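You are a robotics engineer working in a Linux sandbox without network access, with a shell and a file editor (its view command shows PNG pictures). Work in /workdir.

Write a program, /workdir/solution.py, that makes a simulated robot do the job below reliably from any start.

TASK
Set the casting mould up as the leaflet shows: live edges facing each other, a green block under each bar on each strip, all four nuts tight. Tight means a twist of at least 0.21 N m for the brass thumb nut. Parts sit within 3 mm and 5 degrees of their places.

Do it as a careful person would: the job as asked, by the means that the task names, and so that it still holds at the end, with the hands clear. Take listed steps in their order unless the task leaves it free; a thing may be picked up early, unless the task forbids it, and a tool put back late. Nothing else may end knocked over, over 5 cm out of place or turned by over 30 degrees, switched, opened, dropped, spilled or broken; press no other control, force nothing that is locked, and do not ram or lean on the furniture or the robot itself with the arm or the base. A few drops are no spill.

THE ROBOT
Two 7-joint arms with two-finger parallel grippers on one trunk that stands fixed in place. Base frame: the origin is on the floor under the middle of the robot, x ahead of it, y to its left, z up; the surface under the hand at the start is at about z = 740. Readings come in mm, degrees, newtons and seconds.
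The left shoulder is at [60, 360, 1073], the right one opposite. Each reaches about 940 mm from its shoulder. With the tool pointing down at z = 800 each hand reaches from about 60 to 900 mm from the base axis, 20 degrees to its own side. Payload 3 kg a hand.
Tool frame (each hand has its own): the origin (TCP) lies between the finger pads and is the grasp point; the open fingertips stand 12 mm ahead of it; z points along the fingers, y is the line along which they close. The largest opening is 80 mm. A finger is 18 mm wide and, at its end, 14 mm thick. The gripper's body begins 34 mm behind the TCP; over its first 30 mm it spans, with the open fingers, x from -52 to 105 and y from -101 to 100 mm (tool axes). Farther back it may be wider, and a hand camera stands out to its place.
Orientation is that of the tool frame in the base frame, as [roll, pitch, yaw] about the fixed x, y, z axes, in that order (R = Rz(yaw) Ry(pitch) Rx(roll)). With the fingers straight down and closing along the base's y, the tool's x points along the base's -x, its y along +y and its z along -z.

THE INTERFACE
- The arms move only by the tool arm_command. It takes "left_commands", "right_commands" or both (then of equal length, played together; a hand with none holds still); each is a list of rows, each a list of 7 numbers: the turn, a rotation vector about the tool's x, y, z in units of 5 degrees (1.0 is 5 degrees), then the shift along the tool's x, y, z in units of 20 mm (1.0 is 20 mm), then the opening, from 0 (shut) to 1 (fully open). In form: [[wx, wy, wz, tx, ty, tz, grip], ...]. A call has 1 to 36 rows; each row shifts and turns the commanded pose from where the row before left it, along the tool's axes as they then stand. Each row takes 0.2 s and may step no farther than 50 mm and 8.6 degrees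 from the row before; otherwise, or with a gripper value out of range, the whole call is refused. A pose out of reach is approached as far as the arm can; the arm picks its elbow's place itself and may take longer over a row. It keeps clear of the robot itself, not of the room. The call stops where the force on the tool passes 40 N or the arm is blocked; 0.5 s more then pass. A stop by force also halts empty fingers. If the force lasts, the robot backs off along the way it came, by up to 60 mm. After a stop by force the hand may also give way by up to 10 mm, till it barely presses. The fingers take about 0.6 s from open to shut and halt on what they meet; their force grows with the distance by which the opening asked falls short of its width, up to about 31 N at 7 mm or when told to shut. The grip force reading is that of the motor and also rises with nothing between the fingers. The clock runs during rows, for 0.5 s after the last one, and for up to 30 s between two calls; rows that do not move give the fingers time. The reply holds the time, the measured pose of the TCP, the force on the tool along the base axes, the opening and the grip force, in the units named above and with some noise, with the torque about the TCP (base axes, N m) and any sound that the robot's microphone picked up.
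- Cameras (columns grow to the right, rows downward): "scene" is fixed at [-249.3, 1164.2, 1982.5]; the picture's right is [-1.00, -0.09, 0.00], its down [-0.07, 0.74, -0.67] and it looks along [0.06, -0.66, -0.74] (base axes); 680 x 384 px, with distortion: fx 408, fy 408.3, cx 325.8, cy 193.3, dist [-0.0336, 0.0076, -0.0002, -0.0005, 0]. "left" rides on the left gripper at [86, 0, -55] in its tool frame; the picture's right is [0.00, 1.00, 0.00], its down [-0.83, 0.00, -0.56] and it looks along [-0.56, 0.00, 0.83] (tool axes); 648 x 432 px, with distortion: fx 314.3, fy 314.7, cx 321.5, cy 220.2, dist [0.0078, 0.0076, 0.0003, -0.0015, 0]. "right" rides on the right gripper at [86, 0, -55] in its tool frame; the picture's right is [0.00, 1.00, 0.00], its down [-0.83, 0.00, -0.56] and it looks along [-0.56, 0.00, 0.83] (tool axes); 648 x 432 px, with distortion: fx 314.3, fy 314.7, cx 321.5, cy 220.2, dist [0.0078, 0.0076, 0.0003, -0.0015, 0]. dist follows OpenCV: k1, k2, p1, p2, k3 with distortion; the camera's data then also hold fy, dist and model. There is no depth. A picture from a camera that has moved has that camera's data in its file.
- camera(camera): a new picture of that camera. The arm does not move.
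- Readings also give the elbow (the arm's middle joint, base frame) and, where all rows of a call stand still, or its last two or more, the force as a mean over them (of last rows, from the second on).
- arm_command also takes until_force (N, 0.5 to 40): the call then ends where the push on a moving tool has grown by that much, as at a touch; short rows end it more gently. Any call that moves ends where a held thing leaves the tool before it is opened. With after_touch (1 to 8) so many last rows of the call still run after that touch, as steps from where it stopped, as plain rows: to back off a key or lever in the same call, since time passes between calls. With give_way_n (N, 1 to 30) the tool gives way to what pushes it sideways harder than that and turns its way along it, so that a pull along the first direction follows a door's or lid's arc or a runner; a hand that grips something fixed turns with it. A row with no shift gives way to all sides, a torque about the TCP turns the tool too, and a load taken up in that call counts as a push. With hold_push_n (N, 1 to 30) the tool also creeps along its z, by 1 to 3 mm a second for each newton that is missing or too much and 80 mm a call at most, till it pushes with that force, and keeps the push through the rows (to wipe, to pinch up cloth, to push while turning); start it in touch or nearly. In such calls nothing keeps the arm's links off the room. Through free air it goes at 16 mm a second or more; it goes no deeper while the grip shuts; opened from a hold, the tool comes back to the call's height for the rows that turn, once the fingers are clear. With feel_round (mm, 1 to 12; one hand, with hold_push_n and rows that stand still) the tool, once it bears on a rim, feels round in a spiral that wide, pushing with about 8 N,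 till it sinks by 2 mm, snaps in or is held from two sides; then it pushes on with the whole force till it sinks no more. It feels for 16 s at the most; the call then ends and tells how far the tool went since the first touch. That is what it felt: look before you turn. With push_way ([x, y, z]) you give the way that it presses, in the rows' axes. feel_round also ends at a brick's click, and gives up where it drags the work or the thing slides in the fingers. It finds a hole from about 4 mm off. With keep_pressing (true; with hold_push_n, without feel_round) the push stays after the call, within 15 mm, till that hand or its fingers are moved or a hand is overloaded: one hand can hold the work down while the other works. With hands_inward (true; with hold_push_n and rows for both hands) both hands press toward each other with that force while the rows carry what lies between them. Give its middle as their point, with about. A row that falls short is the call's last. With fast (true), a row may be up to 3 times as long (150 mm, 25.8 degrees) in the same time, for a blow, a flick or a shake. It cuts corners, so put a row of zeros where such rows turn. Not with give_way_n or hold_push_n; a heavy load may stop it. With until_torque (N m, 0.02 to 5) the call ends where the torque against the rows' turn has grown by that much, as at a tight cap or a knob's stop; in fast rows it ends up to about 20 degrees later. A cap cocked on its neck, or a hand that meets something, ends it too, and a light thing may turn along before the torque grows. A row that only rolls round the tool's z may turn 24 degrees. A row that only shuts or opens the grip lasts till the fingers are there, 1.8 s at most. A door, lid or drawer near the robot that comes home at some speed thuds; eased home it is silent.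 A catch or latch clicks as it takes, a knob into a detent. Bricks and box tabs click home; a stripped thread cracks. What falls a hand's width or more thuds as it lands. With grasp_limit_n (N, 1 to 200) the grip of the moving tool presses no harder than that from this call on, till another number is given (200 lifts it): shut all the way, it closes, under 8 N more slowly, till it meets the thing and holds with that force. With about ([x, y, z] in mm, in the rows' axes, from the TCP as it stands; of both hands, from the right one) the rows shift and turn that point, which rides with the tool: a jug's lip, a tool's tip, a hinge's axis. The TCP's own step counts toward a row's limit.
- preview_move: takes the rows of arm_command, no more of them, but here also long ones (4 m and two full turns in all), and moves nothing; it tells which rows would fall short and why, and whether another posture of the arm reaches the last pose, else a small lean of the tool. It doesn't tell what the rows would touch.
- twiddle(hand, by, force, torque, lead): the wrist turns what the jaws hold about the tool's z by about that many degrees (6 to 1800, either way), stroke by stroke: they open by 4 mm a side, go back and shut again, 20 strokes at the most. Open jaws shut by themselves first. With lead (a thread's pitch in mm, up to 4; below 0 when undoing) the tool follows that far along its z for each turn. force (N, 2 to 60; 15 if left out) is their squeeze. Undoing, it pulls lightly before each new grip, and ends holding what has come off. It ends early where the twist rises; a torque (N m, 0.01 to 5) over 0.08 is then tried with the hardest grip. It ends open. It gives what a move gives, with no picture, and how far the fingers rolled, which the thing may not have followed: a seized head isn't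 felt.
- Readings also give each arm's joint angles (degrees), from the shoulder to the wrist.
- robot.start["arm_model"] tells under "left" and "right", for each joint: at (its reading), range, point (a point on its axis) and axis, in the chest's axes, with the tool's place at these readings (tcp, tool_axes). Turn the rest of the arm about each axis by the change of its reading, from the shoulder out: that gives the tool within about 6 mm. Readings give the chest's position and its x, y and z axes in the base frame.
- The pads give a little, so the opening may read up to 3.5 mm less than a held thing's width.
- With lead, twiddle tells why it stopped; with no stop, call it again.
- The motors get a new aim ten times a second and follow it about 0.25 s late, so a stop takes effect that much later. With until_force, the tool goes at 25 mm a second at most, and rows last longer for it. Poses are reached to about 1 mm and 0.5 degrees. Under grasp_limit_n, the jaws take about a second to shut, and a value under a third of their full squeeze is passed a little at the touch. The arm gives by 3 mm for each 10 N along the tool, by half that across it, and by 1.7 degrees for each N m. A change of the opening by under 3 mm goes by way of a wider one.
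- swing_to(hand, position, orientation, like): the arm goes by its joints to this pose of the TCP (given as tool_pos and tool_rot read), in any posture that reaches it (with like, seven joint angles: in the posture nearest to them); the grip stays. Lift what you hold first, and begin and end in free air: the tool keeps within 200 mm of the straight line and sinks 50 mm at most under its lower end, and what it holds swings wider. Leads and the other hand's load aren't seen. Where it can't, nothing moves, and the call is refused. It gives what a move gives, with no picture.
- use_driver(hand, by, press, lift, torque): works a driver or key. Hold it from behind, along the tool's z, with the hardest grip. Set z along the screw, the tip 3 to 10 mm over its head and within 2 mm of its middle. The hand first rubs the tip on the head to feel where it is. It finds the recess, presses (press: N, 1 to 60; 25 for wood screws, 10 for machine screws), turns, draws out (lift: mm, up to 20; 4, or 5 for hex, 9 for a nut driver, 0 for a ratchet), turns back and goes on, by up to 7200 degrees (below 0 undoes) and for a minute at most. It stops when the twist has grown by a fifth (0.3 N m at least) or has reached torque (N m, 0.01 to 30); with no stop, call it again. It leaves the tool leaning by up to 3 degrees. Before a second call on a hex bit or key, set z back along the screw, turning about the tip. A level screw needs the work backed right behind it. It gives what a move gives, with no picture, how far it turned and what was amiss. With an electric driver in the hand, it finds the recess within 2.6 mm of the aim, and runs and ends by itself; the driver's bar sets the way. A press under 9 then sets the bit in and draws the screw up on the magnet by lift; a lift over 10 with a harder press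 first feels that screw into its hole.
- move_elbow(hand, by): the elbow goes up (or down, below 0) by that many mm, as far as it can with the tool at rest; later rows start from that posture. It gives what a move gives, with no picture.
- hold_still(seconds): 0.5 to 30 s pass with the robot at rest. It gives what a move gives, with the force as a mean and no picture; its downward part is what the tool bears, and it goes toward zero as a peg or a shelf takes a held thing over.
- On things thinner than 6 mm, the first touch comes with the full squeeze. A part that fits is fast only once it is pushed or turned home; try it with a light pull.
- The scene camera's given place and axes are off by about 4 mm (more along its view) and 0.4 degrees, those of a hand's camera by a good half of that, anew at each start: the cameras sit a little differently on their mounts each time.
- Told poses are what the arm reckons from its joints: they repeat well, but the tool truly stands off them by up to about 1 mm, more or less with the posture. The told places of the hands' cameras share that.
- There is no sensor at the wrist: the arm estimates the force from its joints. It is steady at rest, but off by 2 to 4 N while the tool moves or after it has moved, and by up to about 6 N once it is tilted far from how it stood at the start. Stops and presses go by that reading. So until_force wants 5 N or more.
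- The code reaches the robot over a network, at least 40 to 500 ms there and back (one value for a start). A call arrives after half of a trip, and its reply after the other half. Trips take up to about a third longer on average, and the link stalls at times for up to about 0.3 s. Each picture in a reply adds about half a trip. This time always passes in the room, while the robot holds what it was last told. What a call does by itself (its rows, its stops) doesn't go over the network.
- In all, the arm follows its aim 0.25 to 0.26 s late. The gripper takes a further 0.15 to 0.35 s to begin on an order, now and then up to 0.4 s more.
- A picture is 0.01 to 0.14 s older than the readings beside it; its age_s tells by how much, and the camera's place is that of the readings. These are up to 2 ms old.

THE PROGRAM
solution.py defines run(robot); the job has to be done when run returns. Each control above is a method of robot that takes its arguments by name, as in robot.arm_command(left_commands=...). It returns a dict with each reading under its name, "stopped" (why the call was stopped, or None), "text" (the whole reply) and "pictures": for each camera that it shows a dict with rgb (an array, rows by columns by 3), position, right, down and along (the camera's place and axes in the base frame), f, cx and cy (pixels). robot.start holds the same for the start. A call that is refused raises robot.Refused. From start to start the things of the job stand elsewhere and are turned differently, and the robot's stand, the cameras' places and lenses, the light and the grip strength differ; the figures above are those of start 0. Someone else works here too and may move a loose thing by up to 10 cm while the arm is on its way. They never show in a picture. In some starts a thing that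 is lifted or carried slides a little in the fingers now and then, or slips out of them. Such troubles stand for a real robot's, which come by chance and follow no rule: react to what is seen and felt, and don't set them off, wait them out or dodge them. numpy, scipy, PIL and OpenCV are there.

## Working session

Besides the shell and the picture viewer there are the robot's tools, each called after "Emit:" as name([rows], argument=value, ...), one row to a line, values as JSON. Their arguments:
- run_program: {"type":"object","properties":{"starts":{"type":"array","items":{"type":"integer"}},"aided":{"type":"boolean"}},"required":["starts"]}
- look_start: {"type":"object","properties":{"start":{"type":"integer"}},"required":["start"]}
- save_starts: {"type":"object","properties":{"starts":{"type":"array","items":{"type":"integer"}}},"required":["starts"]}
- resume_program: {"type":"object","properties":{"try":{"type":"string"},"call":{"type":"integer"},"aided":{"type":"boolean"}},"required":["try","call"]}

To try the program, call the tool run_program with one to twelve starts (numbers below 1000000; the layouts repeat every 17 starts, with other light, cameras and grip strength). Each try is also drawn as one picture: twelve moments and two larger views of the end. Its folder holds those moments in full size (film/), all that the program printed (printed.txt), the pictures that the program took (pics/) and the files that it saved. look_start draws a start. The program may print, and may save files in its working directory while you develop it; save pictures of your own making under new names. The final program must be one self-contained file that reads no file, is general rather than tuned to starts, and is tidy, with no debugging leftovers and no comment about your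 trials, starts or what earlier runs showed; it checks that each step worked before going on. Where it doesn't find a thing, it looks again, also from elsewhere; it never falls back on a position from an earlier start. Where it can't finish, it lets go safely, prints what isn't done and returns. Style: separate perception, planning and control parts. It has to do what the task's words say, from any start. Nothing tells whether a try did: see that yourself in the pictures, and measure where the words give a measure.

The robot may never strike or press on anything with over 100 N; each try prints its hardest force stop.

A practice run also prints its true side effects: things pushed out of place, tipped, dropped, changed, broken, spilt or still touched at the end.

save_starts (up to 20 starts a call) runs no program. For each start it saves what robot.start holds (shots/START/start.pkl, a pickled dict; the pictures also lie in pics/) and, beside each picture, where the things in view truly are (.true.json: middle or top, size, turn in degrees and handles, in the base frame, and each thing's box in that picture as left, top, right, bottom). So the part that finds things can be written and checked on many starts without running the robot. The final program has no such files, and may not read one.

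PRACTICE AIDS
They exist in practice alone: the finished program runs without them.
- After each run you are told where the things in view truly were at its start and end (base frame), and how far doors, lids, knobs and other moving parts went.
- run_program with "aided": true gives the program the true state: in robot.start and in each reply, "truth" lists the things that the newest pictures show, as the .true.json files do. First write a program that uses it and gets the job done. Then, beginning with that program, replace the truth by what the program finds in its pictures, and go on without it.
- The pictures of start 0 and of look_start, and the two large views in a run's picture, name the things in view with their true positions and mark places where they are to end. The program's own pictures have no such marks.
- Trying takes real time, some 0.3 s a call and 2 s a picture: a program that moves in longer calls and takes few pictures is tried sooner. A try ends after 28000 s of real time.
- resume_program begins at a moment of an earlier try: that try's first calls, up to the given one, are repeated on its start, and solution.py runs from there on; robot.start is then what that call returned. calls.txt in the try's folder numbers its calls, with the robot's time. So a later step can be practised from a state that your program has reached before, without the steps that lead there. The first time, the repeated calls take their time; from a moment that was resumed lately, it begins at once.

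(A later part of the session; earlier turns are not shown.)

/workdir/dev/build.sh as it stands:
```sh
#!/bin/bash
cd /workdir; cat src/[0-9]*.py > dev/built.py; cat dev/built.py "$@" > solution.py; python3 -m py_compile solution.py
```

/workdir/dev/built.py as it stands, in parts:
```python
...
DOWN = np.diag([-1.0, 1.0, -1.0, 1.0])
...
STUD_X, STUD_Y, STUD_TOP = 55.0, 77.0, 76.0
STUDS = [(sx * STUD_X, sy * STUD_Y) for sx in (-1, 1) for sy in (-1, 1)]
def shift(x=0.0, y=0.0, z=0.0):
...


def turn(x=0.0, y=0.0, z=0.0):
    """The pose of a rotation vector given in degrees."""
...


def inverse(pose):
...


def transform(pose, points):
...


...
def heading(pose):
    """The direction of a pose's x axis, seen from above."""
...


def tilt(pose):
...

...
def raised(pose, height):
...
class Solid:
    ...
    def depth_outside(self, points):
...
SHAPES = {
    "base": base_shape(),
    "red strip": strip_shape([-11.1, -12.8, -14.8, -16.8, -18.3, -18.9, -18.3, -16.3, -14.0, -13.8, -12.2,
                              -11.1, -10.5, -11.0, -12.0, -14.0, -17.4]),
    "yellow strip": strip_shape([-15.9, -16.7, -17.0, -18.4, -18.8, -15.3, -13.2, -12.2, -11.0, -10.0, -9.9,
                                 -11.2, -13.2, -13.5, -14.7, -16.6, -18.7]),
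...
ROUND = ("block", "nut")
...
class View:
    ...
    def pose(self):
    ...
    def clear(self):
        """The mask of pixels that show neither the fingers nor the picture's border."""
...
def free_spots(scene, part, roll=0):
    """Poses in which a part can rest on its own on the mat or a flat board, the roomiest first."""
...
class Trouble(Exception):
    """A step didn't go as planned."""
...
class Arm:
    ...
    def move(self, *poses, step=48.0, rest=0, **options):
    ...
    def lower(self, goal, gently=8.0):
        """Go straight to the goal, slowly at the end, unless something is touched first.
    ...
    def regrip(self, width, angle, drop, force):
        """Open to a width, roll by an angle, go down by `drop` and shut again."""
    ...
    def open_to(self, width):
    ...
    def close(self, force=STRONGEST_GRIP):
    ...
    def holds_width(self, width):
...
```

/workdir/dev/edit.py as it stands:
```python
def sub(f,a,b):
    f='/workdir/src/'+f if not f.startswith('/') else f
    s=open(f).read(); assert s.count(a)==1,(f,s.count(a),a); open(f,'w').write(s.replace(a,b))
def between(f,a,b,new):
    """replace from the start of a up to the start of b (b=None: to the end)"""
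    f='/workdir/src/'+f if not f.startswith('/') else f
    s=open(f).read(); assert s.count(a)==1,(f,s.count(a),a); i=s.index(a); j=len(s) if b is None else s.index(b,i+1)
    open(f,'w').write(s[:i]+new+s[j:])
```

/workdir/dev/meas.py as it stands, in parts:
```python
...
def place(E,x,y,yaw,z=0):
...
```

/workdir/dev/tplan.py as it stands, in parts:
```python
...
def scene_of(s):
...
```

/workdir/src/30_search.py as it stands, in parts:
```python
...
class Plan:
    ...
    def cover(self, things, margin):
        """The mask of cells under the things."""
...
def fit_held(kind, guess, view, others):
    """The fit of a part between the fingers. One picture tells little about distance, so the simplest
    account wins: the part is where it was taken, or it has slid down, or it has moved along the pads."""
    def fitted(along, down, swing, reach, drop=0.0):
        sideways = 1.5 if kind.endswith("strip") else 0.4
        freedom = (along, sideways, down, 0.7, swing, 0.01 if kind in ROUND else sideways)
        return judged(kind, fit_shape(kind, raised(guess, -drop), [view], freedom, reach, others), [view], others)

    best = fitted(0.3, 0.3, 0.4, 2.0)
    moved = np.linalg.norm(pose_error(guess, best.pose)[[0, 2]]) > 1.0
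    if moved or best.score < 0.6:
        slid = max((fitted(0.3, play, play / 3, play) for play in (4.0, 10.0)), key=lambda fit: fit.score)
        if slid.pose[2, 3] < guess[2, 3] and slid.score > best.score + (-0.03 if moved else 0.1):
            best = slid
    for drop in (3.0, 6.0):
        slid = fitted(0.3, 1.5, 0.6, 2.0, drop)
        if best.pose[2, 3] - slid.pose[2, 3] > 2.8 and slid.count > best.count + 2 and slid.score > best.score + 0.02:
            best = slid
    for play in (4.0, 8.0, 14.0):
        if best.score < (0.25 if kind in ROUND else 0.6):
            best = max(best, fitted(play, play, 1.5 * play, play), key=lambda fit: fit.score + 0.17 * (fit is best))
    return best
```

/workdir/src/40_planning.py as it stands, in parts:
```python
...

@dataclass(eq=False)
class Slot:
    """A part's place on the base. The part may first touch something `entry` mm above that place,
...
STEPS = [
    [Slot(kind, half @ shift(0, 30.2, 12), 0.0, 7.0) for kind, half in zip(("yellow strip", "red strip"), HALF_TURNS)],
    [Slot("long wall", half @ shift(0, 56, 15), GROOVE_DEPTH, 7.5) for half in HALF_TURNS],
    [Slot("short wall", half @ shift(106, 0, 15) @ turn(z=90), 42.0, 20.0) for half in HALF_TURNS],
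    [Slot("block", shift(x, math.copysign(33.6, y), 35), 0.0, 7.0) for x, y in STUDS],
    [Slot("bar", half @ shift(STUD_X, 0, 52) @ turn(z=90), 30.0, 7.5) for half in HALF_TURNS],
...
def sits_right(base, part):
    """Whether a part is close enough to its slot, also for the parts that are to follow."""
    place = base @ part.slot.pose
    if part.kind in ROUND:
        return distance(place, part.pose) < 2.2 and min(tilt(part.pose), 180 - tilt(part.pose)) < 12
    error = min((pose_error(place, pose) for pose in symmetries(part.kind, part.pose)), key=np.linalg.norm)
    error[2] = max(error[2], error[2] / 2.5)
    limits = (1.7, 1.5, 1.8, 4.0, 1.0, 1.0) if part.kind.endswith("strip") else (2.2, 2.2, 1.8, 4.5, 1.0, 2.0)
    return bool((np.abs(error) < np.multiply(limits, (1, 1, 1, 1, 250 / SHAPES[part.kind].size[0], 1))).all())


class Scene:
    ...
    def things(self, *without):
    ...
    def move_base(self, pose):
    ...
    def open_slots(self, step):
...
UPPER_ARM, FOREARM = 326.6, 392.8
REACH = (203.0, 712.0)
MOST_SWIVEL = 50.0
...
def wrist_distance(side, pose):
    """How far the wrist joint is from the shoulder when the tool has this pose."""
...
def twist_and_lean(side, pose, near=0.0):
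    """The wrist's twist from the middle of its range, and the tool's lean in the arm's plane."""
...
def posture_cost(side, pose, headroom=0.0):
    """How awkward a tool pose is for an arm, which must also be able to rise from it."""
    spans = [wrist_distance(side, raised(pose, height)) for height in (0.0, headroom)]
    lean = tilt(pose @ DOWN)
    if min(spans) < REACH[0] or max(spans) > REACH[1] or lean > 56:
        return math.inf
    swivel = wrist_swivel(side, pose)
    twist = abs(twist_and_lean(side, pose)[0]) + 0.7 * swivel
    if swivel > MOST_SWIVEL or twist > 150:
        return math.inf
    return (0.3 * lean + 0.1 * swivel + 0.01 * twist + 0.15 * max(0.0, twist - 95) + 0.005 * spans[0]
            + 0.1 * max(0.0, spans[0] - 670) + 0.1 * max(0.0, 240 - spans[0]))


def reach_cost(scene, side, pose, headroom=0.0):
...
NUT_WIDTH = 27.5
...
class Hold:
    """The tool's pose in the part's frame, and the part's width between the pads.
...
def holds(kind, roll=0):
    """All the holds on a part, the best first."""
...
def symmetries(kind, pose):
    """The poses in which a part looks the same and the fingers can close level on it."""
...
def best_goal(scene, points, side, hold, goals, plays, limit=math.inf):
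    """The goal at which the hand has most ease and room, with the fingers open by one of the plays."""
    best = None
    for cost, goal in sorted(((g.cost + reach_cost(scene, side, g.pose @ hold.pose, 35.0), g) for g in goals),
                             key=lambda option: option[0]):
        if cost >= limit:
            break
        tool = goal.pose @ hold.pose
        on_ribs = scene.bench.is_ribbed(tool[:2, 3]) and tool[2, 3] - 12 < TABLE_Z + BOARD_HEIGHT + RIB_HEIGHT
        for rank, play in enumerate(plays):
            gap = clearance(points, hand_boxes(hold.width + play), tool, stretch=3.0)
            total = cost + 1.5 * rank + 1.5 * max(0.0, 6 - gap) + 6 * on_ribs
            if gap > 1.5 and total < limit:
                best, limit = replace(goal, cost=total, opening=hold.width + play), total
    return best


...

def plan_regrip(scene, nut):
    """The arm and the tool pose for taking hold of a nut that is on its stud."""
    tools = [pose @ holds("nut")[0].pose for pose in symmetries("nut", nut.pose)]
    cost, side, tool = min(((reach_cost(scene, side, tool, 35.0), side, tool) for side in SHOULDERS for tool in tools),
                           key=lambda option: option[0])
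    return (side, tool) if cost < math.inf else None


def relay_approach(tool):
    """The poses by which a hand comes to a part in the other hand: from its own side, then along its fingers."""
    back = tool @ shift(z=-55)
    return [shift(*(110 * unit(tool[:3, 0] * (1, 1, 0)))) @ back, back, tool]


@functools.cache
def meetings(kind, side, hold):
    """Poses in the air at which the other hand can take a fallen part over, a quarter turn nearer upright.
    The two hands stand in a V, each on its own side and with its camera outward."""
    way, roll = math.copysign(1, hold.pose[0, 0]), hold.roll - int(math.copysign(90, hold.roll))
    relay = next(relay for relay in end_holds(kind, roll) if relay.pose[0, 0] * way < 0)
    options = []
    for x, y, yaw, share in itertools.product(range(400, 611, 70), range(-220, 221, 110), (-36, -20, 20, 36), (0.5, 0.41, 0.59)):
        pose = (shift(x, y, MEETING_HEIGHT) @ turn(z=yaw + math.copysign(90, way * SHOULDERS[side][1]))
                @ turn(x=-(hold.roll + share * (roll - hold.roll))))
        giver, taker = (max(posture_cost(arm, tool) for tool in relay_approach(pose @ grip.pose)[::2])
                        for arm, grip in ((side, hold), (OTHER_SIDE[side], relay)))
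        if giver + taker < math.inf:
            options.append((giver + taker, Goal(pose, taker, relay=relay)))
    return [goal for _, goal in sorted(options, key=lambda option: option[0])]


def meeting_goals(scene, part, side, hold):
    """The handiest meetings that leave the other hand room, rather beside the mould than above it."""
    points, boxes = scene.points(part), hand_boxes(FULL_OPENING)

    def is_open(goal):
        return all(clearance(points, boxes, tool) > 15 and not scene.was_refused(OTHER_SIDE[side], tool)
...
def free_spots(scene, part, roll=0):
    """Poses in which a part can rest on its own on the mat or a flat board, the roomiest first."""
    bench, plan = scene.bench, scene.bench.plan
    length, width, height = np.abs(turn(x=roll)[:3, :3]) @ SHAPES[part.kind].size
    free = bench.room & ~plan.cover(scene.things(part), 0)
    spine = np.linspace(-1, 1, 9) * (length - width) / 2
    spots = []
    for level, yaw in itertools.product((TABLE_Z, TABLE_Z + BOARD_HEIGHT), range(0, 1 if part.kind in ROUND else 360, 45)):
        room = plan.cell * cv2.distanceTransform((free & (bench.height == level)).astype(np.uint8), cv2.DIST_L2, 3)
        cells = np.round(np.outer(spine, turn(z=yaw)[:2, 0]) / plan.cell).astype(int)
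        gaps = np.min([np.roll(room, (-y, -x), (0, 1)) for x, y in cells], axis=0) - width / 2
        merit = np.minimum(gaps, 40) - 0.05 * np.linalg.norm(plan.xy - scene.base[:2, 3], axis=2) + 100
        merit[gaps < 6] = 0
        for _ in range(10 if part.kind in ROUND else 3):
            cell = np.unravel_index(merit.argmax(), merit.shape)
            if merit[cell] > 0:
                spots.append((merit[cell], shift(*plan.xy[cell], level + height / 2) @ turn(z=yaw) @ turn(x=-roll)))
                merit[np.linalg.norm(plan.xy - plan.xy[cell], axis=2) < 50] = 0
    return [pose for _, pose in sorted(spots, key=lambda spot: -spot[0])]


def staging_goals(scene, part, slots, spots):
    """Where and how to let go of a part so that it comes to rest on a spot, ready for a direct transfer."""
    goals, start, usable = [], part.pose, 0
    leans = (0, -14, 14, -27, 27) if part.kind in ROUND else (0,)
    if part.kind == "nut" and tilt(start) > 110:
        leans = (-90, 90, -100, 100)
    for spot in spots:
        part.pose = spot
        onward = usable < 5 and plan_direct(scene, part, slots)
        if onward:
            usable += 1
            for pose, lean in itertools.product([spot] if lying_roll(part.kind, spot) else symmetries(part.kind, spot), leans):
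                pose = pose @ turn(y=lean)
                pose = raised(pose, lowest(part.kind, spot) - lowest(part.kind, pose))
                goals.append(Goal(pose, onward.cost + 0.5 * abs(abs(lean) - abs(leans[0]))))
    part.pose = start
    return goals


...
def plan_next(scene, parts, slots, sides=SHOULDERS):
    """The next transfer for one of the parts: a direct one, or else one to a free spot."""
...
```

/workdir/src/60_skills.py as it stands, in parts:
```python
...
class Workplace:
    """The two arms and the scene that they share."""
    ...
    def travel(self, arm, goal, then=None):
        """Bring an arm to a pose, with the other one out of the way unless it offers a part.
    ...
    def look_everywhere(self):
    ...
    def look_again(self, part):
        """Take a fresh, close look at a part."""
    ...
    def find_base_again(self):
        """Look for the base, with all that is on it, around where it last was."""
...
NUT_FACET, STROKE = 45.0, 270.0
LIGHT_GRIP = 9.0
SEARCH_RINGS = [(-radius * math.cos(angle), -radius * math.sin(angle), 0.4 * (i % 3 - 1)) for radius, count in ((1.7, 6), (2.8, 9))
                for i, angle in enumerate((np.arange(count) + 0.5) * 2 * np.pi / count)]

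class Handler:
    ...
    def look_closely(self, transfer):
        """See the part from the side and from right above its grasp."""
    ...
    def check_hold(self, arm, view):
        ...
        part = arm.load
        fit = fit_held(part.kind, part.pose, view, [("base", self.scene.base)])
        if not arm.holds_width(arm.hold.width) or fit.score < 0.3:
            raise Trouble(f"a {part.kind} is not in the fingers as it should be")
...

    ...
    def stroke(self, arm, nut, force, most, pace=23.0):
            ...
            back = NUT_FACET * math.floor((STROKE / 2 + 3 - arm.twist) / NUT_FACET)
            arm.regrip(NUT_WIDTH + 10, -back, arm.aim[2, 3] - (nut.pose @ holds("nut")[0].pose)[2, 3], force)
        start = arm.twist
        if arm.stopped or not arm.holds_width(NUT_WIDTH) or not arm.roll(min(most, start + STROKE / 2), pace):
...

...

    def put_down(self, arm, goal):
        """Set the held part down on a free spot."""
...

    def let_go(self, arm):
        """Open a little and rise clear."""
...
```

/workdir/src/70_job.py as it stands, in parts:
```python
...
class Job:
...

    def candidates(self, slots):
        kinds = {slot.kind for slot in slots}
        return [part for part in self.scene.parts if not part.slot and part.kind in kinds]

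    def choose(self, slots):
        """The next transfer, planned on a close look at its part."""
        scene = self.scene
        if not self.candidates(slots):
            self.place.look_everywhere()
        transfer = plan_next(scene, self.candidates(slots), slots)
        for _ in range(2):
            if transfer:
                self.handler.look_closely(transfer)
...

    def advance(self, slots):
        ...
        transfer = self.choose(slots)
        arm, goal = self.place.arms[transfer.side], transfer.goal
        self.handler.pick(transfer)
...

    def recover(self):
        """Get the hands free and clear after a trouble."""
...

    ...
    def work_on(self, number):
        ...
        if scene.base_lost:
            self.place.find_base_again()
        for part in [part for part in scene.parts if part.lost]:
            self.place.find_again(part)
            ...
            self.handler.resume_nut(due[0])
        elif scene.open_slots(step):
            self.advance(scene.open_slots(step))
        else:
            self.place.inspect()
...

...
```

View /tmp/m0.png

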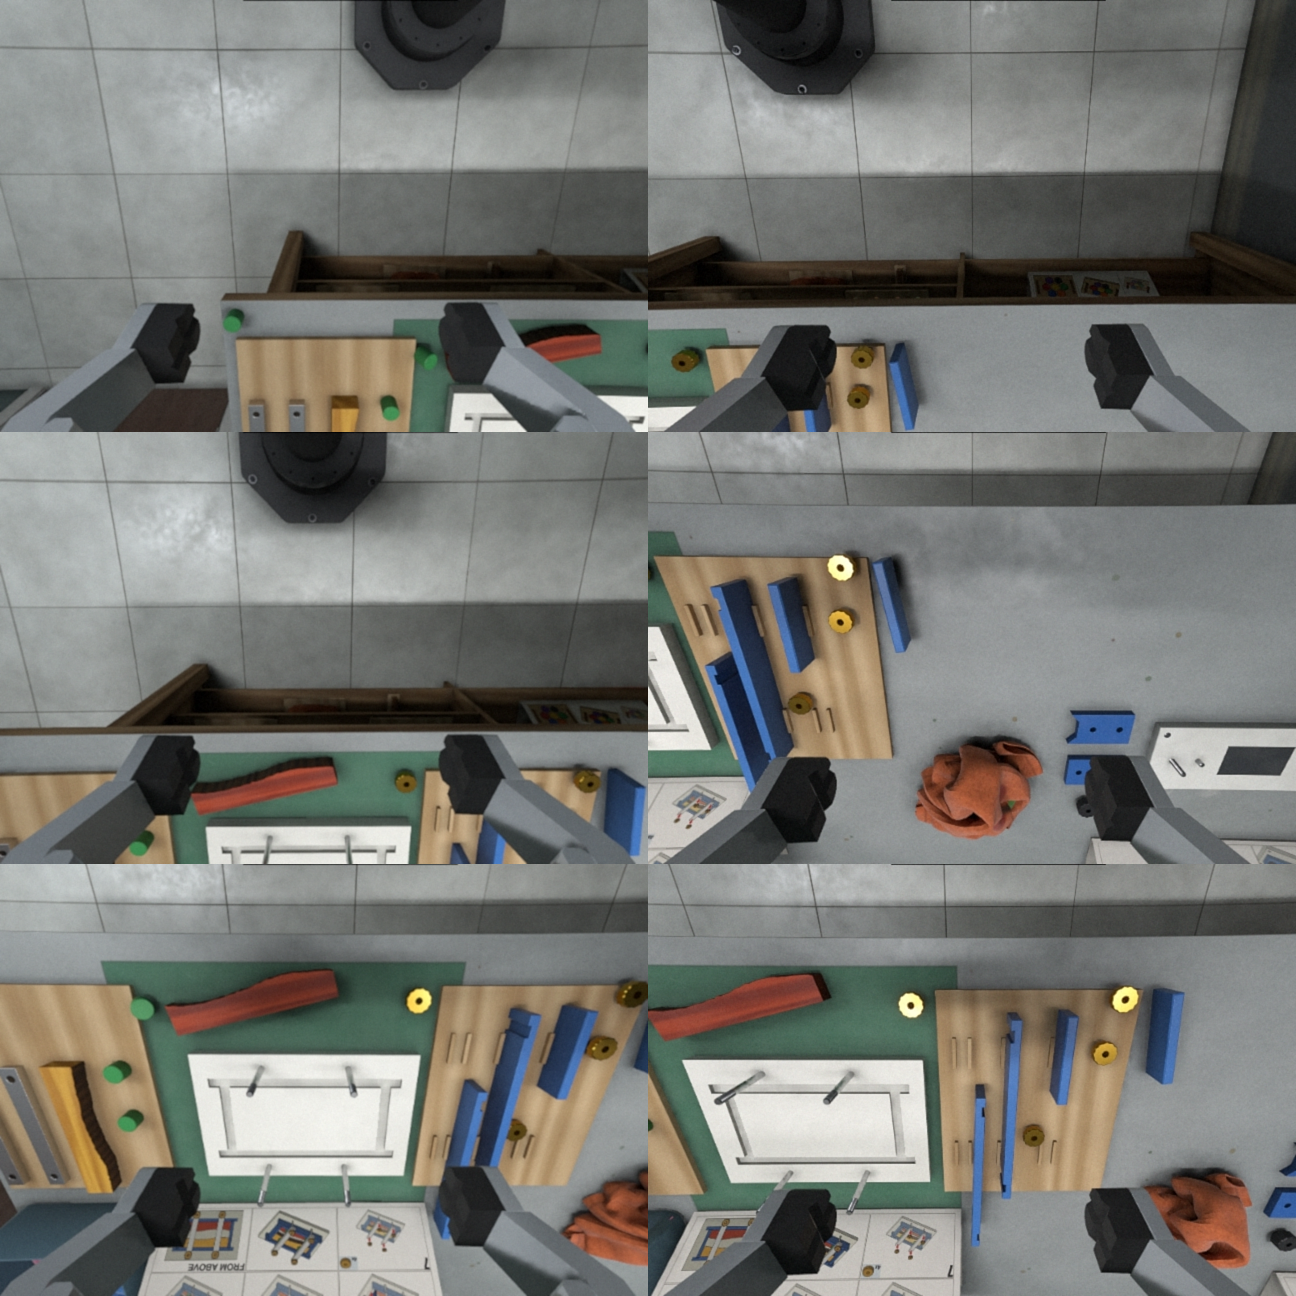

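```bash
cd /workdir/dev && cp -r ../src bak/v4 && python - <<'E'
from edit import *
# held parts
sub('30_search.py','''        if best.score < (0.25 if kind in ROUND else 0.6):''','''        if best.support < 0.35 if kind in ROUND else best.score < 0.6:''')
sub('60_skills.py','''        fit = fit_held(part.kind, part.pose, view, [("base", self.scene.base)])
        if not arm.holds_width(arm.hold.width) or fit.score < 0.3:''','''        fit = fit_held(part.kind, part.pose, view, [("base", self.scene.base)])
        if not arm.holds_width(arm.hold.width) or fit.support < 0.35:''')
# reach
sub('40_planning.py','REACH = (203.0, 712.0)','REACH = (232.0, 712.0)')
sub('40_planning.py','0.1 * max(0.0, 240 - spans[0])','0.1 * max(0.0, 260 - spans[0])')
sub('40_planning.py','1.5 * max(0.0, 6 - gap)','1.2 * max(0.0, 8 - gap)')
sub('40_planning.py','limits = (1.7, 1.5,','limits = (2.0, 1.5,')
# regrip
sub('60_skills.py','''            arm.regrip(NUT_WIDTH + 10, -back, arm.aim[2, 3] - (nut.pose @ holds("nut")[0].pose)[2, 3], force)
''','''            arm.regrip(NUT_WIDTH + 10, -back, arm.aim[2, 3] - (nut.pose @ holds("nut")[0].pose)[2, 3], LIGHT_GRIP)
            if force > LIGHT_GRIP and not arm.stopped:
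                arm.close(force)
''')
between('40_planning.py','def plan_regrip','def relay_approach','''def plan_regrip(scene, nut):
    """The arm and the tool pose for taking hold of a nut that is on its stud, with the wrist wound back."""
    tools = [pose @ holds("nut")[0].pose for pose in symmetries("nut", nut.pose)]
    cost, side, tool = min(((reach_cost(scene, side, tool, 35.0) - 0.03 * twist_and_lean(side, tool)[0], side, tool)
                            for side in SHOULDERS for tool in tools), key=lambda option: option[0])
    return (side, tool) if cost < math.inf else None


def hauled(base):
    """Where the base has to be for a plumb hand to reach all of its studs: as it is, or nearer to the robot."""
    def reached(pose, spare):
        return all(min(wrist_distance(side, pose @ slot.pose @ DOWN) for side in SHOULDERS) < REACH[1] - spare
                   for slot in STEPS[-1])

    if reached(base, 6.0):
        return base
    return next((shift(-x) @ base for x in range(0, 200, 5) if reached(shift(-x) @ base, 14.0)), base)


def in_the_way(scene):
    """The loose parts that the base would push when it is hauled."""
    plate = SHAPES["base"].solids[0]
    return [part for part in scene.parts if not part.slot and plate.depth_outside(
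        transform(inverse(hauled(scene.base)) @ part.pose, SHAPES[part.kind].skin) * (1, 1, 0)).min() < 20.0]


def plan_haul(scene):
    """The arm and the tool pose for pulling the base by the one of its two near studs that lags behind."""
    stud = sorted((scene.base @ shift(x, y) for x, y in STUDS), key=lambda pose: pose[0, 3])[1]
    goals, points = [Goal(stud @ turn(z=angle)) for angle in range(0, 360, 30)], scene.points()
    options = [(best_goal(scene, points, side, STUD_HOLD, goals, (24.0,)), side) for side in SHOULDERS]
    goal, side = min(options, key=lambda option: option[0].cost if option[0] else math.inf)
    return goal and (side, goal.pose @ STUD_HOLD.pose)


''')
sub('40_planning.py','''@dataclass
class Goal:''','''STUD_HOLD = Hold(shift(z=STUD_TOP - 18) @ DOWN, 8.0)


@dataclass
class Goal:''')
sub('40_planning.py','''    free = bench.room & ~plan.cover(scene.things(part), 0)
''','''    free = bench.room & ~plan.cover(scene.things(part), 0)
    if hauled(scene.base) is not scene.base:
        free &= ~plan.cover([("base", hauled(scene.base))], 25)
''')
sub('40_planning.py','''    """Where and how to let go of a part so that it comes to rest on a spot, ready for a direct transfer."""''',
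'''    """Where and how to let go of a part so that it comes to rest on a spot,
    ready for a direct transfer to one of the slots, if any are given."""''')
sub('40_planning.py','''        if onward:
            usable += 1
''','''        if onward or not slots:
            usable += 1
''')
sub('40_planning.py','goals.append(Goal(pose, onward.cost + 0.5 * abs(abs(lean) - abs(leans[0]))))','goals.append(Goal(pose, (onward.cost if slots else 0.3 * usable) + 0.5 * abs(abs(lean) - abs(leans[0]))))')
sub('60_skills.py','''    def put_down(self, arm, goal):''','''    def haul(self):
        """Pull the base some way toward the robot by one of its studs."""
        scene = self.scene
        self.place.find_base_again()
        grip = plan_haul(scene)
        if not grip:
            raise Trouble("the base is out of reach")
        arm, tool = self.place.arms[grip[0]], grip[1]
        pull = shift(max(-HAUL_STROKE, hauled(scene.base)[0, 3] - scene.base[0, 3]))
        self.place.travel(arm, raised(tool, 45.0), then=tool)
        arm.open_to(STUD_HOLD.width + 30)
        if arm.lower(tool) > 2.5:
            raise Trouble("the hand met something on its way down to a stud")
        arm.close(LIGHT_GRIP)
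        arm.close()
        if not arm.holds_width(STUD_HOLD.width):
            raise Trouble("the fingers missed a stud")
        arm.move(pull @ arm.aim, step=6.0, rest=1)
        scene.move_base(shift(*(arm.pose - tool)[:2, 3]) @ scene.base)
        scene.base_lost = True
        arm.open_to(STUD_HOLD.width + 20)
        self.let_go(arm)

    def put_down(self, arm, goal):''')
sub('60_skills.py','LIGHT_GRIP = 9.0\n','LIGHT_GRIP = 9.0\nHAUL_STROKE = 45.0\n')
sub('60_skills.py','''        self.place.find_base_again()
        grip = plan_haul(scene)''','''        grip = plan_haul(scene)''')
between('70_job.py','    def choose(self, slots):','        arm, goal = self.place.arms[transfer.side]','''    def choose(self, parts, slots):
        """The next transfer for one of the parts, planned on a close look at it."""
        scene = self.scene
        transfer = plan_next(scene, parts, slots)
        for _ in range(2):
            if transfer:
                self.handler.look_closely(transfer)
                part, side = transfer.part, transfer.side
                transfer = plan_next(scene, [part], slots, [side]) or plan_next(scene, [part], slots)
                if transfer and transfer.side == side:
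                    return transfer
        if not transfer:
            scene.refused.clear()
            for part in parts:
                self.place.look_again(part)
            raise Trouble(f"there is no way to take a {parts[0].kind}")
        return transfer

    def advance(self, parts, slots):
        """Bring one of the parts to one of the slots, or to a spot from which it can go there."""
        transfer = self.choose(parts, slots)
''')
sub('70_job.py','''        elif scene.open_slots(step):
            self.advance(scene.open_slots(step))
''','''        elif hauled(scene.base) is not scene.base:
            self.bring_base_near()
        elif scene.open_slots(step):
            self.advance(self.candidates(scene.open_slots(step)), scene.open_slots(step))
''')
between('70_job.py','    def candidates(self, slots):','    def choose(','''    def candidates(self, slots):
        """The loose parts that fit the slots, after a search if none is known."""
        def loose():
            return [part for part in self.scene.parts if not part.slot and part.kind in {slot.kind for slot in slots}]

        if not loose():
            self.place.look_everywhere()
        if not loose():
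            raise Trouble(f"no {slots[0].kind} is in sight")
        return loose()

''')
sub('70_job.py','''    def recover(self):''','''    def bring_base_near(self):
        """Clear the way for a base that stands too far off, or pull it nearer."""
        if in_the_way(self.scene):
            self.advance(in_the_way(self.scene), [])
        else:
            self.handler.haul()

    def recover(self):''')
E
cat mock.py; ./build.sh dev/log.py
```

```text
"""smoke test: runs solution.py on a kinematic stand-in with perfect perception. usage: mock.py LAYOUT"""
import sys,os,importlib.util,time
from tplan import scene_of
import numpy as np
from scipy.spatial.transform import Rotation as R
src=open('/workdir/solution.py').read(); os.makedirs('/tmp/mock',exist_ok=True); os.chdir('/tmp/mock')
cut=src.find('# ---- development logging'); cut=len(src) if cut<0 else cut
import types; M=types.ModuleType('sol'); sys.modules['sol']=M; G=M.__dict__
exec(compile(src[:cut],'solution.py','exec'),G)
S=scene_of(int(sys.argv[1]))
class Bot:
    class Refused(Exception): pass
    def __init__(s):
        s.P={'left':M.shift(602,310,1104)@M.DOWN,'right':M.shift(593,-175,1011)@M.DOWN}; s.w={h:80. for h in s.P}; s.tw={h:M.twist_and_lean(h,s.P[h])[0] for h in s.P}; s.t=0; s.n=0; s.start=s.rep()
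    def rep(s):
        o={'t':s.t,'text':'every row is in reach','stopped':None}
        for h,P in s.P.items():
            o.update({h+'_tool_pos':P[:3,3].tolist(),h+'_tool_rot':R.from_matrix(P[:3,:3]).as_euler('xyz',degrees=True).tolist(),h+'_force':[0,0,0],h+'_torque':[0,0,0],h+'_width':s.w[h],h+'_joint angles':[0]*6+[s.tw[h]*(1 if h=='left' else -1)-45]})
        return o
    def arm_command(s,left_commands=None,right_commands=None,**k):
        s.n+=1
        for h,rows in (('left',left_commands),('right',right_commands)):
            if not rows: continue
            assert 1<=len(rows)<=36
            for r in rows:
                r=np.array(r); a=np.linalg.norm(r[:3])*5
                assert np.linalg.norm(r[3:6])*20<=50 and (a<=8.6 or a<=24 and not r[:2].any() and not r[3:6].any()) and 0<=r[6]<=1,r
                s.P[h]=s.P[h]@M.shift(*r[3:6]*20)@M.turn(*r[:3]*5); s.tw[h]=M.twist_and_lean(h,s.P[h],s.tw[h])[0]; s.t+=.2
                s.w[h]=r[6]*80 if r[6] else 26.5+s.n%2*1.5
        s.t+=.7; return s.rep()
    def preview_move(s,**k): return s.rep()
    def hold_still(s,**k): return s.rep()
    def camera(s,**k): return s.rep()
def explore(self):
    sc=self.scene; sc.base=S.base; sc.bench=M.Bench.__new__(M.Bench); vars(sc.bench).update(vars(S.bench)); sc.bench.plan=M.Plan(*M.BENCH_AREA,4.0)
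    sc.parts=[M.Part(p.kind,p.pose) for p in S.parts]
def find_again(self,part):
    part.lost=False; P=M.shift(*part.pose[:2,3],760)@M.turn(z=M.heading(part.pose))@M.turn(x=0 if part.kind in M.ROUND else 180 if 'strip' in part.kind else 90)
    part.pose=M.raised(P,749-M.lowest(part.kind,P))
class V:
    def __init__(s,arm): s.tool=s.told=arm.pose; s.opening=arm.width; s.mount=arm.mount
M.Workplace.explore=explore; M.Workplace.find_again=find_again; M.Arm.look=lambda s:V(s); M.Arm.holds_width=lambda s,w:not G.get('_S',{}).pop('empty',0)
G['fit_shape']=lambda k,g,*a,**kw:M.Fit(g,.9,50,score=.9); G['confirm']=G['fit_held']=G['fit_shape']
exec(compile('\n'*src[:cut].count('\n')+src[cut:],'solution.py','exec'),G)
b=Bot(); t=time.time(); G['run'](b); print('sim',round(b.t),'real',round(time.time()-t))
```

```bash
cd /workdir/dev && python - <<'E'
from edit import *
between('40_planning.py','def hauled(base):','def plan_haul(','''def haul_target(scene):
    """Where the base must be pulled to for a plumb hand to reach all of its studs.
    None if it is near enough, or if a bar leaves no room to take hold of a stud."""
    def reached(pose, spare):
        return all(min(wrist_distance(side, pose @ slot.pose @ DOWN) for side in SHOULDERS) < REACH[1] - spare
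                   for slot in STEPS[-1])

    if reached(scene.base, 6.0) or any(part.kind == "bar" and part.slot for part in scene.parts):
        return None
    return next((pose for pose in (shift(-x) @ scene.base for x in range(0, 200, 5)) if reached(pose, 14.0)), None)


def in_the_way(scene, target):
    """The loose parts that the base would push on its way to the target."""
    plate = SHAPES["base"].solids[0]
    return [part for part in scene.parts if not part.slot and
            plate.depth_outside(transform(inverse(target) @ part.pose, SHAPES[part.kind].skin) * (1, 1, 0)).min() < 20.0]


''')
sub('40_planning.py','''    if hauled(scene.base) is not scene.base:
        free &= ~plan.cover([("base", hauled(scene.base))], 25)
''','''    if (target := haul_target(scene)) is not None:
        free &= ~plan.cover([("base", target)], 25)
''')
sub('60_skills.py','def haul(self):','def haul(self, target):')
sub('60_skills.py','hauled(scene.base)[0, 3]','target[0, 3]')
sub('70_job.py','''        elif hauled(scene.base) is not scene.base:
            self.bring_base_near()
''','''        elif (target := haul_target(scene)) is not None:
            self.bring_base_near(target)
''')
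between('70_job.py','    def bring_base_near(self):','    def recover(self):','''    def bring_base_near(self, target):
        """Clear the way for a base that stands too far off, or pull it nearer."""
        if blocking := in_the_way(self.scene, target):
            self.advance(blocking, [])
        else:
            self.handler.haul(target)

''')
sub('/workdir/dev/mock.py',"M.Workplace.explore=explore;","M.Workplace.find_base_again=lambda s:setattr(s.scene,'base_lost',False); M.Workplace.explore=explore;")
E
./build.sh dev/log.py; python mock.py 4 2>&1 | grep -v -e ' close ' -e ' take ' -e ' held ' -e 'confirm' -e 'lower gap' -e ' sits ' -e ' roll ' | cut -c1-200 | head -70
```

```text
[0|0] plan nut [665.5 137.8 747.9] h0.0 t2.6 right c11 hold[0.  0.  8.5] p0 tw[ 5.6  0.  -0. ] -> STAGE [ 700.  -336.   756.5]
[6|8] plan nut [665.5 137.8 747.9] h0.0 t2.6 right c11 hold[0.  0.  8.5] p0 tw[ 5.6  0.  -0. ] -> STAGE [ 700.  -336.   756.5]
Not done, still to be placed or tightened: yellow strip, red strip, long wall, long wall, short wall, short wall, block, block, block, block, bar, bar, nut, nut, nut, nut
[66|85] END
                                                                                                                                                                                                        
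sim 85 real 25
```

```bash
cd /workdir/dev && python mock.py 4 2>&1 | cut -c1-160 | head -30; python - <<'E'
from tplan import *
sc=scene_of(4); T=haul_target(sc); print(T[:3,3]); B=in_the_way(sc,T); print([(p.kind,p.pose[:3,3].round(),round(tilt(p.pose))) for p in B])
for p in B:
    sp=free_spots(sc,p); print(p.kind,[(s[:2,3].round(),round(heading(s))) for s in sp][:12])
    t=plan_next(sc,[p],[]); print(t and (t.side,t.cost,t.goal.pose[:3,3]))
img=np.dstack([sc.bench.room*120,(sc.bench.height-740).clip(0,25)*10,sc.bench.plan.cover(sc.things(),0)*255]).astype(np.uint8)
cv2.imwrite('/tmp/m0.png',cv2.resize(img,None,fx=2.5,fy=2.5,interpolation=0))
E
```

```text
[0|0] plan nut [665.5 137.8 747.9] h0.0 t2.6 right c11 hold[0.  0.  8.5] p0 tw[ 5.6  0.  -0. ] -> STAGE [ 700.  -336.   756.5]
[6|8]  confirm nut [665.5 137.8 747.9] h0.0 t2.6 s0.90 d[0. 0. 0. 0. 0. 0.]
[6|8] plan nut [665.5 137.8 747.9] h0.0 t2.6 right c11 hold[0.  0.  8.5] p0 tw[ 5.6  0.  -0. ] -> STAGE [ 700.  -336.   756.5]
[9|13]   lower gap 0.0 xy [-0. -0.] F [0. 0. 0.] T [0. 0. 0.] 
[10|14]   close w 28.0 F [0. 0. 0.] Tz 0.00
[10|14]   take right [-0.   0.   8.5] planned [0.  0.  8.5] J [  0.    0.    0.    0.    0.    0.  -50.6]
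[14|21]   lower gap 0.0 xy [-0. -0.] F [0. 0. 0.] T [0. 0. 0.] 
[20|29]  confirm red strip [664.8 -56.8 752. ] h-76.3 t0.0 s0.90 d[0. 0. 0. 0. 0. 0.]
there is no way to take a red strip
[26|36]  confirm red strip [664.8 -56.8 752. ] h-76.3 t0.0 s0.90 d[0. 0. 0. 0. 0. 0.]
there is no way to take a red strip
[32|43]  confirm red strip [664.8 -56.8 752. ] h-76.3 t0.0 s0.90 d[0. 0. 0. 0. 0. 0.]
there is no way to take a red strip
[38|51]  confirm red strip [664.8 -56.8 752. ] h-76.3 t0.0 s0.90 d[0. 0. 0. 0. 0. 0.]
there is no way to take a red strip
[44|58]  confirm red strip [664.8 -56.8 752. ] h-76.3 t0.0 s0.90 d[0. 0. 0. 0. 0. 0.]
there is no way to take a red strip
[50|65]  confirm red strip [664.8 -56.8 752. ] h-76.3 t0.0 s0.90 d[0. 0. 0. 0. 0. 0.]
there is no way to take a red strip
[56|72]  confirm red strip [664.8 -56.8 752. ] h-76.3 t0.0 s0.90 d[0. 0. 0. 0. 0. 0.]
there is no way to take a red strip
[62|79]  confirm red strip [664.8 -56.8 752. ] h-76.3 t0.0 s0.90 d[0. 0. 0. 0. 0. 0.]
there is no way to take a red strip
Not done, still to be placed or tightened: yellow strip, red strip, long wall, long wall, short wall, short wall, block, block, block, block, bar, bar, nut, nut
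[66|85] END
                                                                                                                                                                
sim 85 real 29
[703.33   0.4  758.  ]
[('red strip', array([665., -57., 752.]), 0), ('nut', array([665., 138., 748.]), 3)]
red strip [(array([956.,   0.]), 90), (array([956.,   0.]), -90), (array([956., -52.]), 90), (array([956., -52.]), -90), (array([960.,  52.]), 90), (array([960.,  52.]), -90), (array([ 696., -320.]), 90), (array([ 696., -320.]), -90)]
('right', np.float64(19.915677021554373), array([ 696., -320.,  761.]))
nut [(array([ 700., -264.]), 0), (array([ 700., -336.]), 0), (array([ 700., -388.]), 0), (array([ 956., -156.]), 0), (array([956.,   0.]), 0), (array([956.,  52.]), 0), (array([956., -52.]), 0), (array([ 876., -236.]), 0), (array([956., 104.]), 0), (array([ 956., -104.]), 0), (array([ 844., -172.]), 0), (array([ 896., -172.]), 0)]
('right', np.float64(11.011143995393159), array([ 700. , -336. ,  756.5]))
```

View /tmp/m0.png

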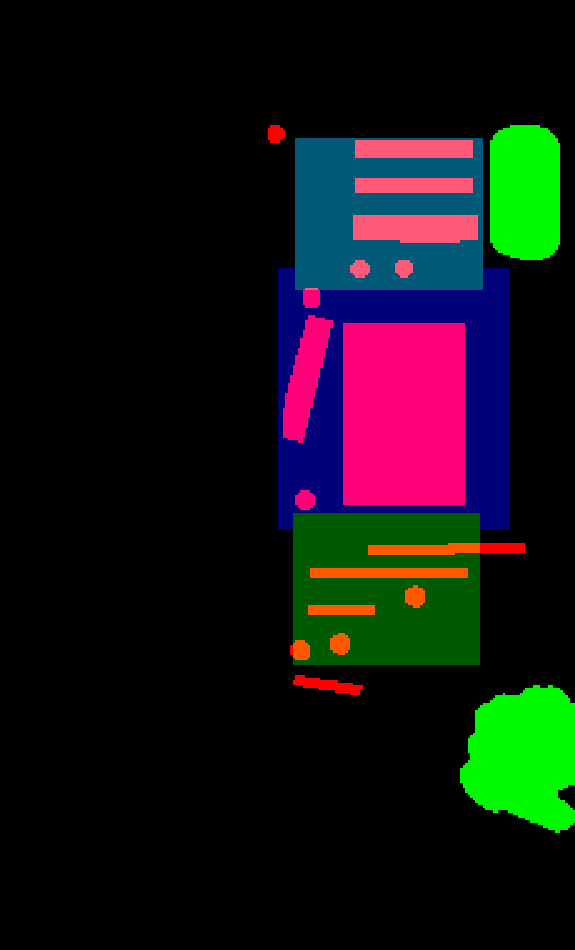

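```bash
cd /workdir/dev && python - <<'E'
from edit import *
sub('70_job.py','self.advance(blocking, [])','self.advance([max(blocking, key=lambda part: SHAPES[part.kind].size[0])], [])')
sub('40_planning.py','''    free = bench.room & ~plan.cover(scene.things(part), 0)
''','''    free = bench.room & ~plan.cover(scene.things(part), 0)
    remote = np.min([np.linalg.norm(plan.xy - shoulder[:2], axis=2) for shoulder in SHOULDERS.values()], axis=0) > 815
''')
sub('40_planning.py','merit[gaps < 6] = 0','merit[(gaps < 6) | remote] = 0')
sub('40_planning.py','reached(pose, 14.0)','reached(pose, 11.0)')
E
./build.sh dev/log.py; python mock.py 4 2>&1 | grep -v -e ' close ' -e ' take ' -e ' held ' -e 'confirm' -e 'lower gap' -e ' sits ' -e ' roll ' | cut -c1-200 | uniq -f1| head -70
```

```text
[0|0] plan red strip [664.8 -56.8 752. ] h-76.3 t0.0 right c18 hold[-40.    0.1  10.5] p0 tw[28.8  0.   0. ] -> STAGE [ 696. -320.  761.]
[6|8] plan red strip [664.8 -56.8 752. ] h-76.3 t0.0 right c18 hold[-40.    0.1  10.5] p0 tw[28.8  0.  -0. ] -> STAGE [ 696. -320.  761.]
[16|22] plan nut [665.5 137.8 747.9] h0.0 t2.6 right c28 hold[-1.6  0.   8.3] p15 tw[ 5.7 11.6 -9.5] -> STAGE [ 848.  -172.   747.5]
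[39|59]  base [778.3   0.4 758. ] h-90.1 t0.0 d [  0.1 -45.   -0.    0. ] 
[49|72]  base [733.3   0.4 758. ] h-90.1 t0.0 d [  0.1 -45.   -0.    0. ] 
[59|84]  base [708.3   0.4 758. ] h-90.1 t0.0 d [  0. -25.  -0.   0.] 
[62|87] plan red strip [ 696. -320.  761.] h-90.0 t0.0 right c21 hold[-8.   0.9 10.5] p0 tw[-139.3   -0.     0. ] -> slot [678.1   0.4 770. ]
[80|117] plan yellow strip [ 841.4 -296.6  761. ] h-179.9 t0.0 right c28 hold[-8.   3.2 10.5] p0 tw[-49.2   0.    0. ] -> slot [738.5   0.3 770. ]
[100|146] plan long wall [799.9 255.8 770. ] h-0.0 t0.0 left c19 hold[-24.   0.  23.] p0 tw[53.3  0.   0. ] -> slot [764.3   0.3 773. ]
[120|177] plan long wall [892.5 216.  770. ] h178.8 t0.0 left c31 hold[73.5 -0.  22.8] p12 tw[ 54.4   2.  -11.8] -> slot [652.3   0.5 773. ]
[142|209] plan short wall [701.8 433.  761. ] h8.2 t0.0 left c9 hold[ 0.  0. 23.] p0 tw[46.7  0.   0. ] -> slot [708.5 106.4 773.1]
[158|234] plan short wall [724.6 315.3 770. ] h0.1 t0.0 left c15 hold[-15.   0.  23.] p0 tw[49.  0. -0.] -> slot [ 708.2 -105.6  772.9]
[178|265] plan block [ 619.2 -448.   751.4] h-0.0 t2.0 right c7 hold[ 0.  0. 10.] p0 tw[-13.6   0.    0. ] -> slot [674.7 -54.6 793. ]
[196|293] plan block [ 754.  -232.5  760.2] h45.0 t1.1 right c8 hold[ 0.  0. 10.] p0 tw[-10.4   0.   -0. ] -> slot [741.9 -54.7 792.9]
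[212|314] plan block [ 824.9 -233.5  760.5] h0.0 t2.6 right c11 hold[ 0.  0. 10.] p0 tw[-9.4  0.  -0. ] -> slot [674.8  55.4 793.1]
[228|335] plan block [ 674.9 -186.1  754.9] h0.1 t23.5 right c22 hold[-3.6  0.  13.5] p15 tw[30.6 -8.2  2.1] -> slot [742.   55.3 793. ]
[248|363] plan bar [ 841.5 -366.3  755. ] h-0.1 t0.0 right c15 hold[-10.    0.    7.7] p0 tw[-44.6   0.    0. ] -> slot [708.3 -54.6 810. ]
[263|387] plan bar [ 841.8 -424.   755. ] h0.1 t0.0 right c16 hold[-10.    0.    7.7] p0 tw[-40.2   0.    0. ] -> slot [708.4  55.4 810. ]
[282|417] plan nut [658.6 379.  756.8] h45.0 t2.1 left c6 hold[0.  0.  8.5] p0 tw[-1.8  0.   0. ] -> slot [631.4  55.5 823.6]
[317|500] plan nut [722.4 368.  756.9] h0.1 t3.3 left c8 hold[ 0.  0. 13.] p0 tw[-0.7  0.   0. ] -> slot [631.3 -54.5 823.5]
[350|579] plan nut [841.8 292.  756.8] h-0.0 t2.0 left c16 hold[ 0.  0. 13.] p0 tw[ 5. -0. -0.] -> slot [785.4  55.2 823.5]
[402|681] plan nut [ 848.  -172.   747.5] h67.5 t0.0 right c37 hold[-2.7  0.  12.6] p15 tw[ 9.2 12.2 -8.8] -> STAGE [ 708.  -256.   756.5]
[418|705] plan nut [ 708.  -256.   756.5] h22.5 t0.0 right c10 hold[0.  0.  8.5] p0 tw[13.4  0.  -0. ] -> slot [785.3 -54.8 823.4]
The mould is set up and all four nuts are tight.
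[476|819] END
                                                                                                                                                                                                        
sim 819 real 48
```

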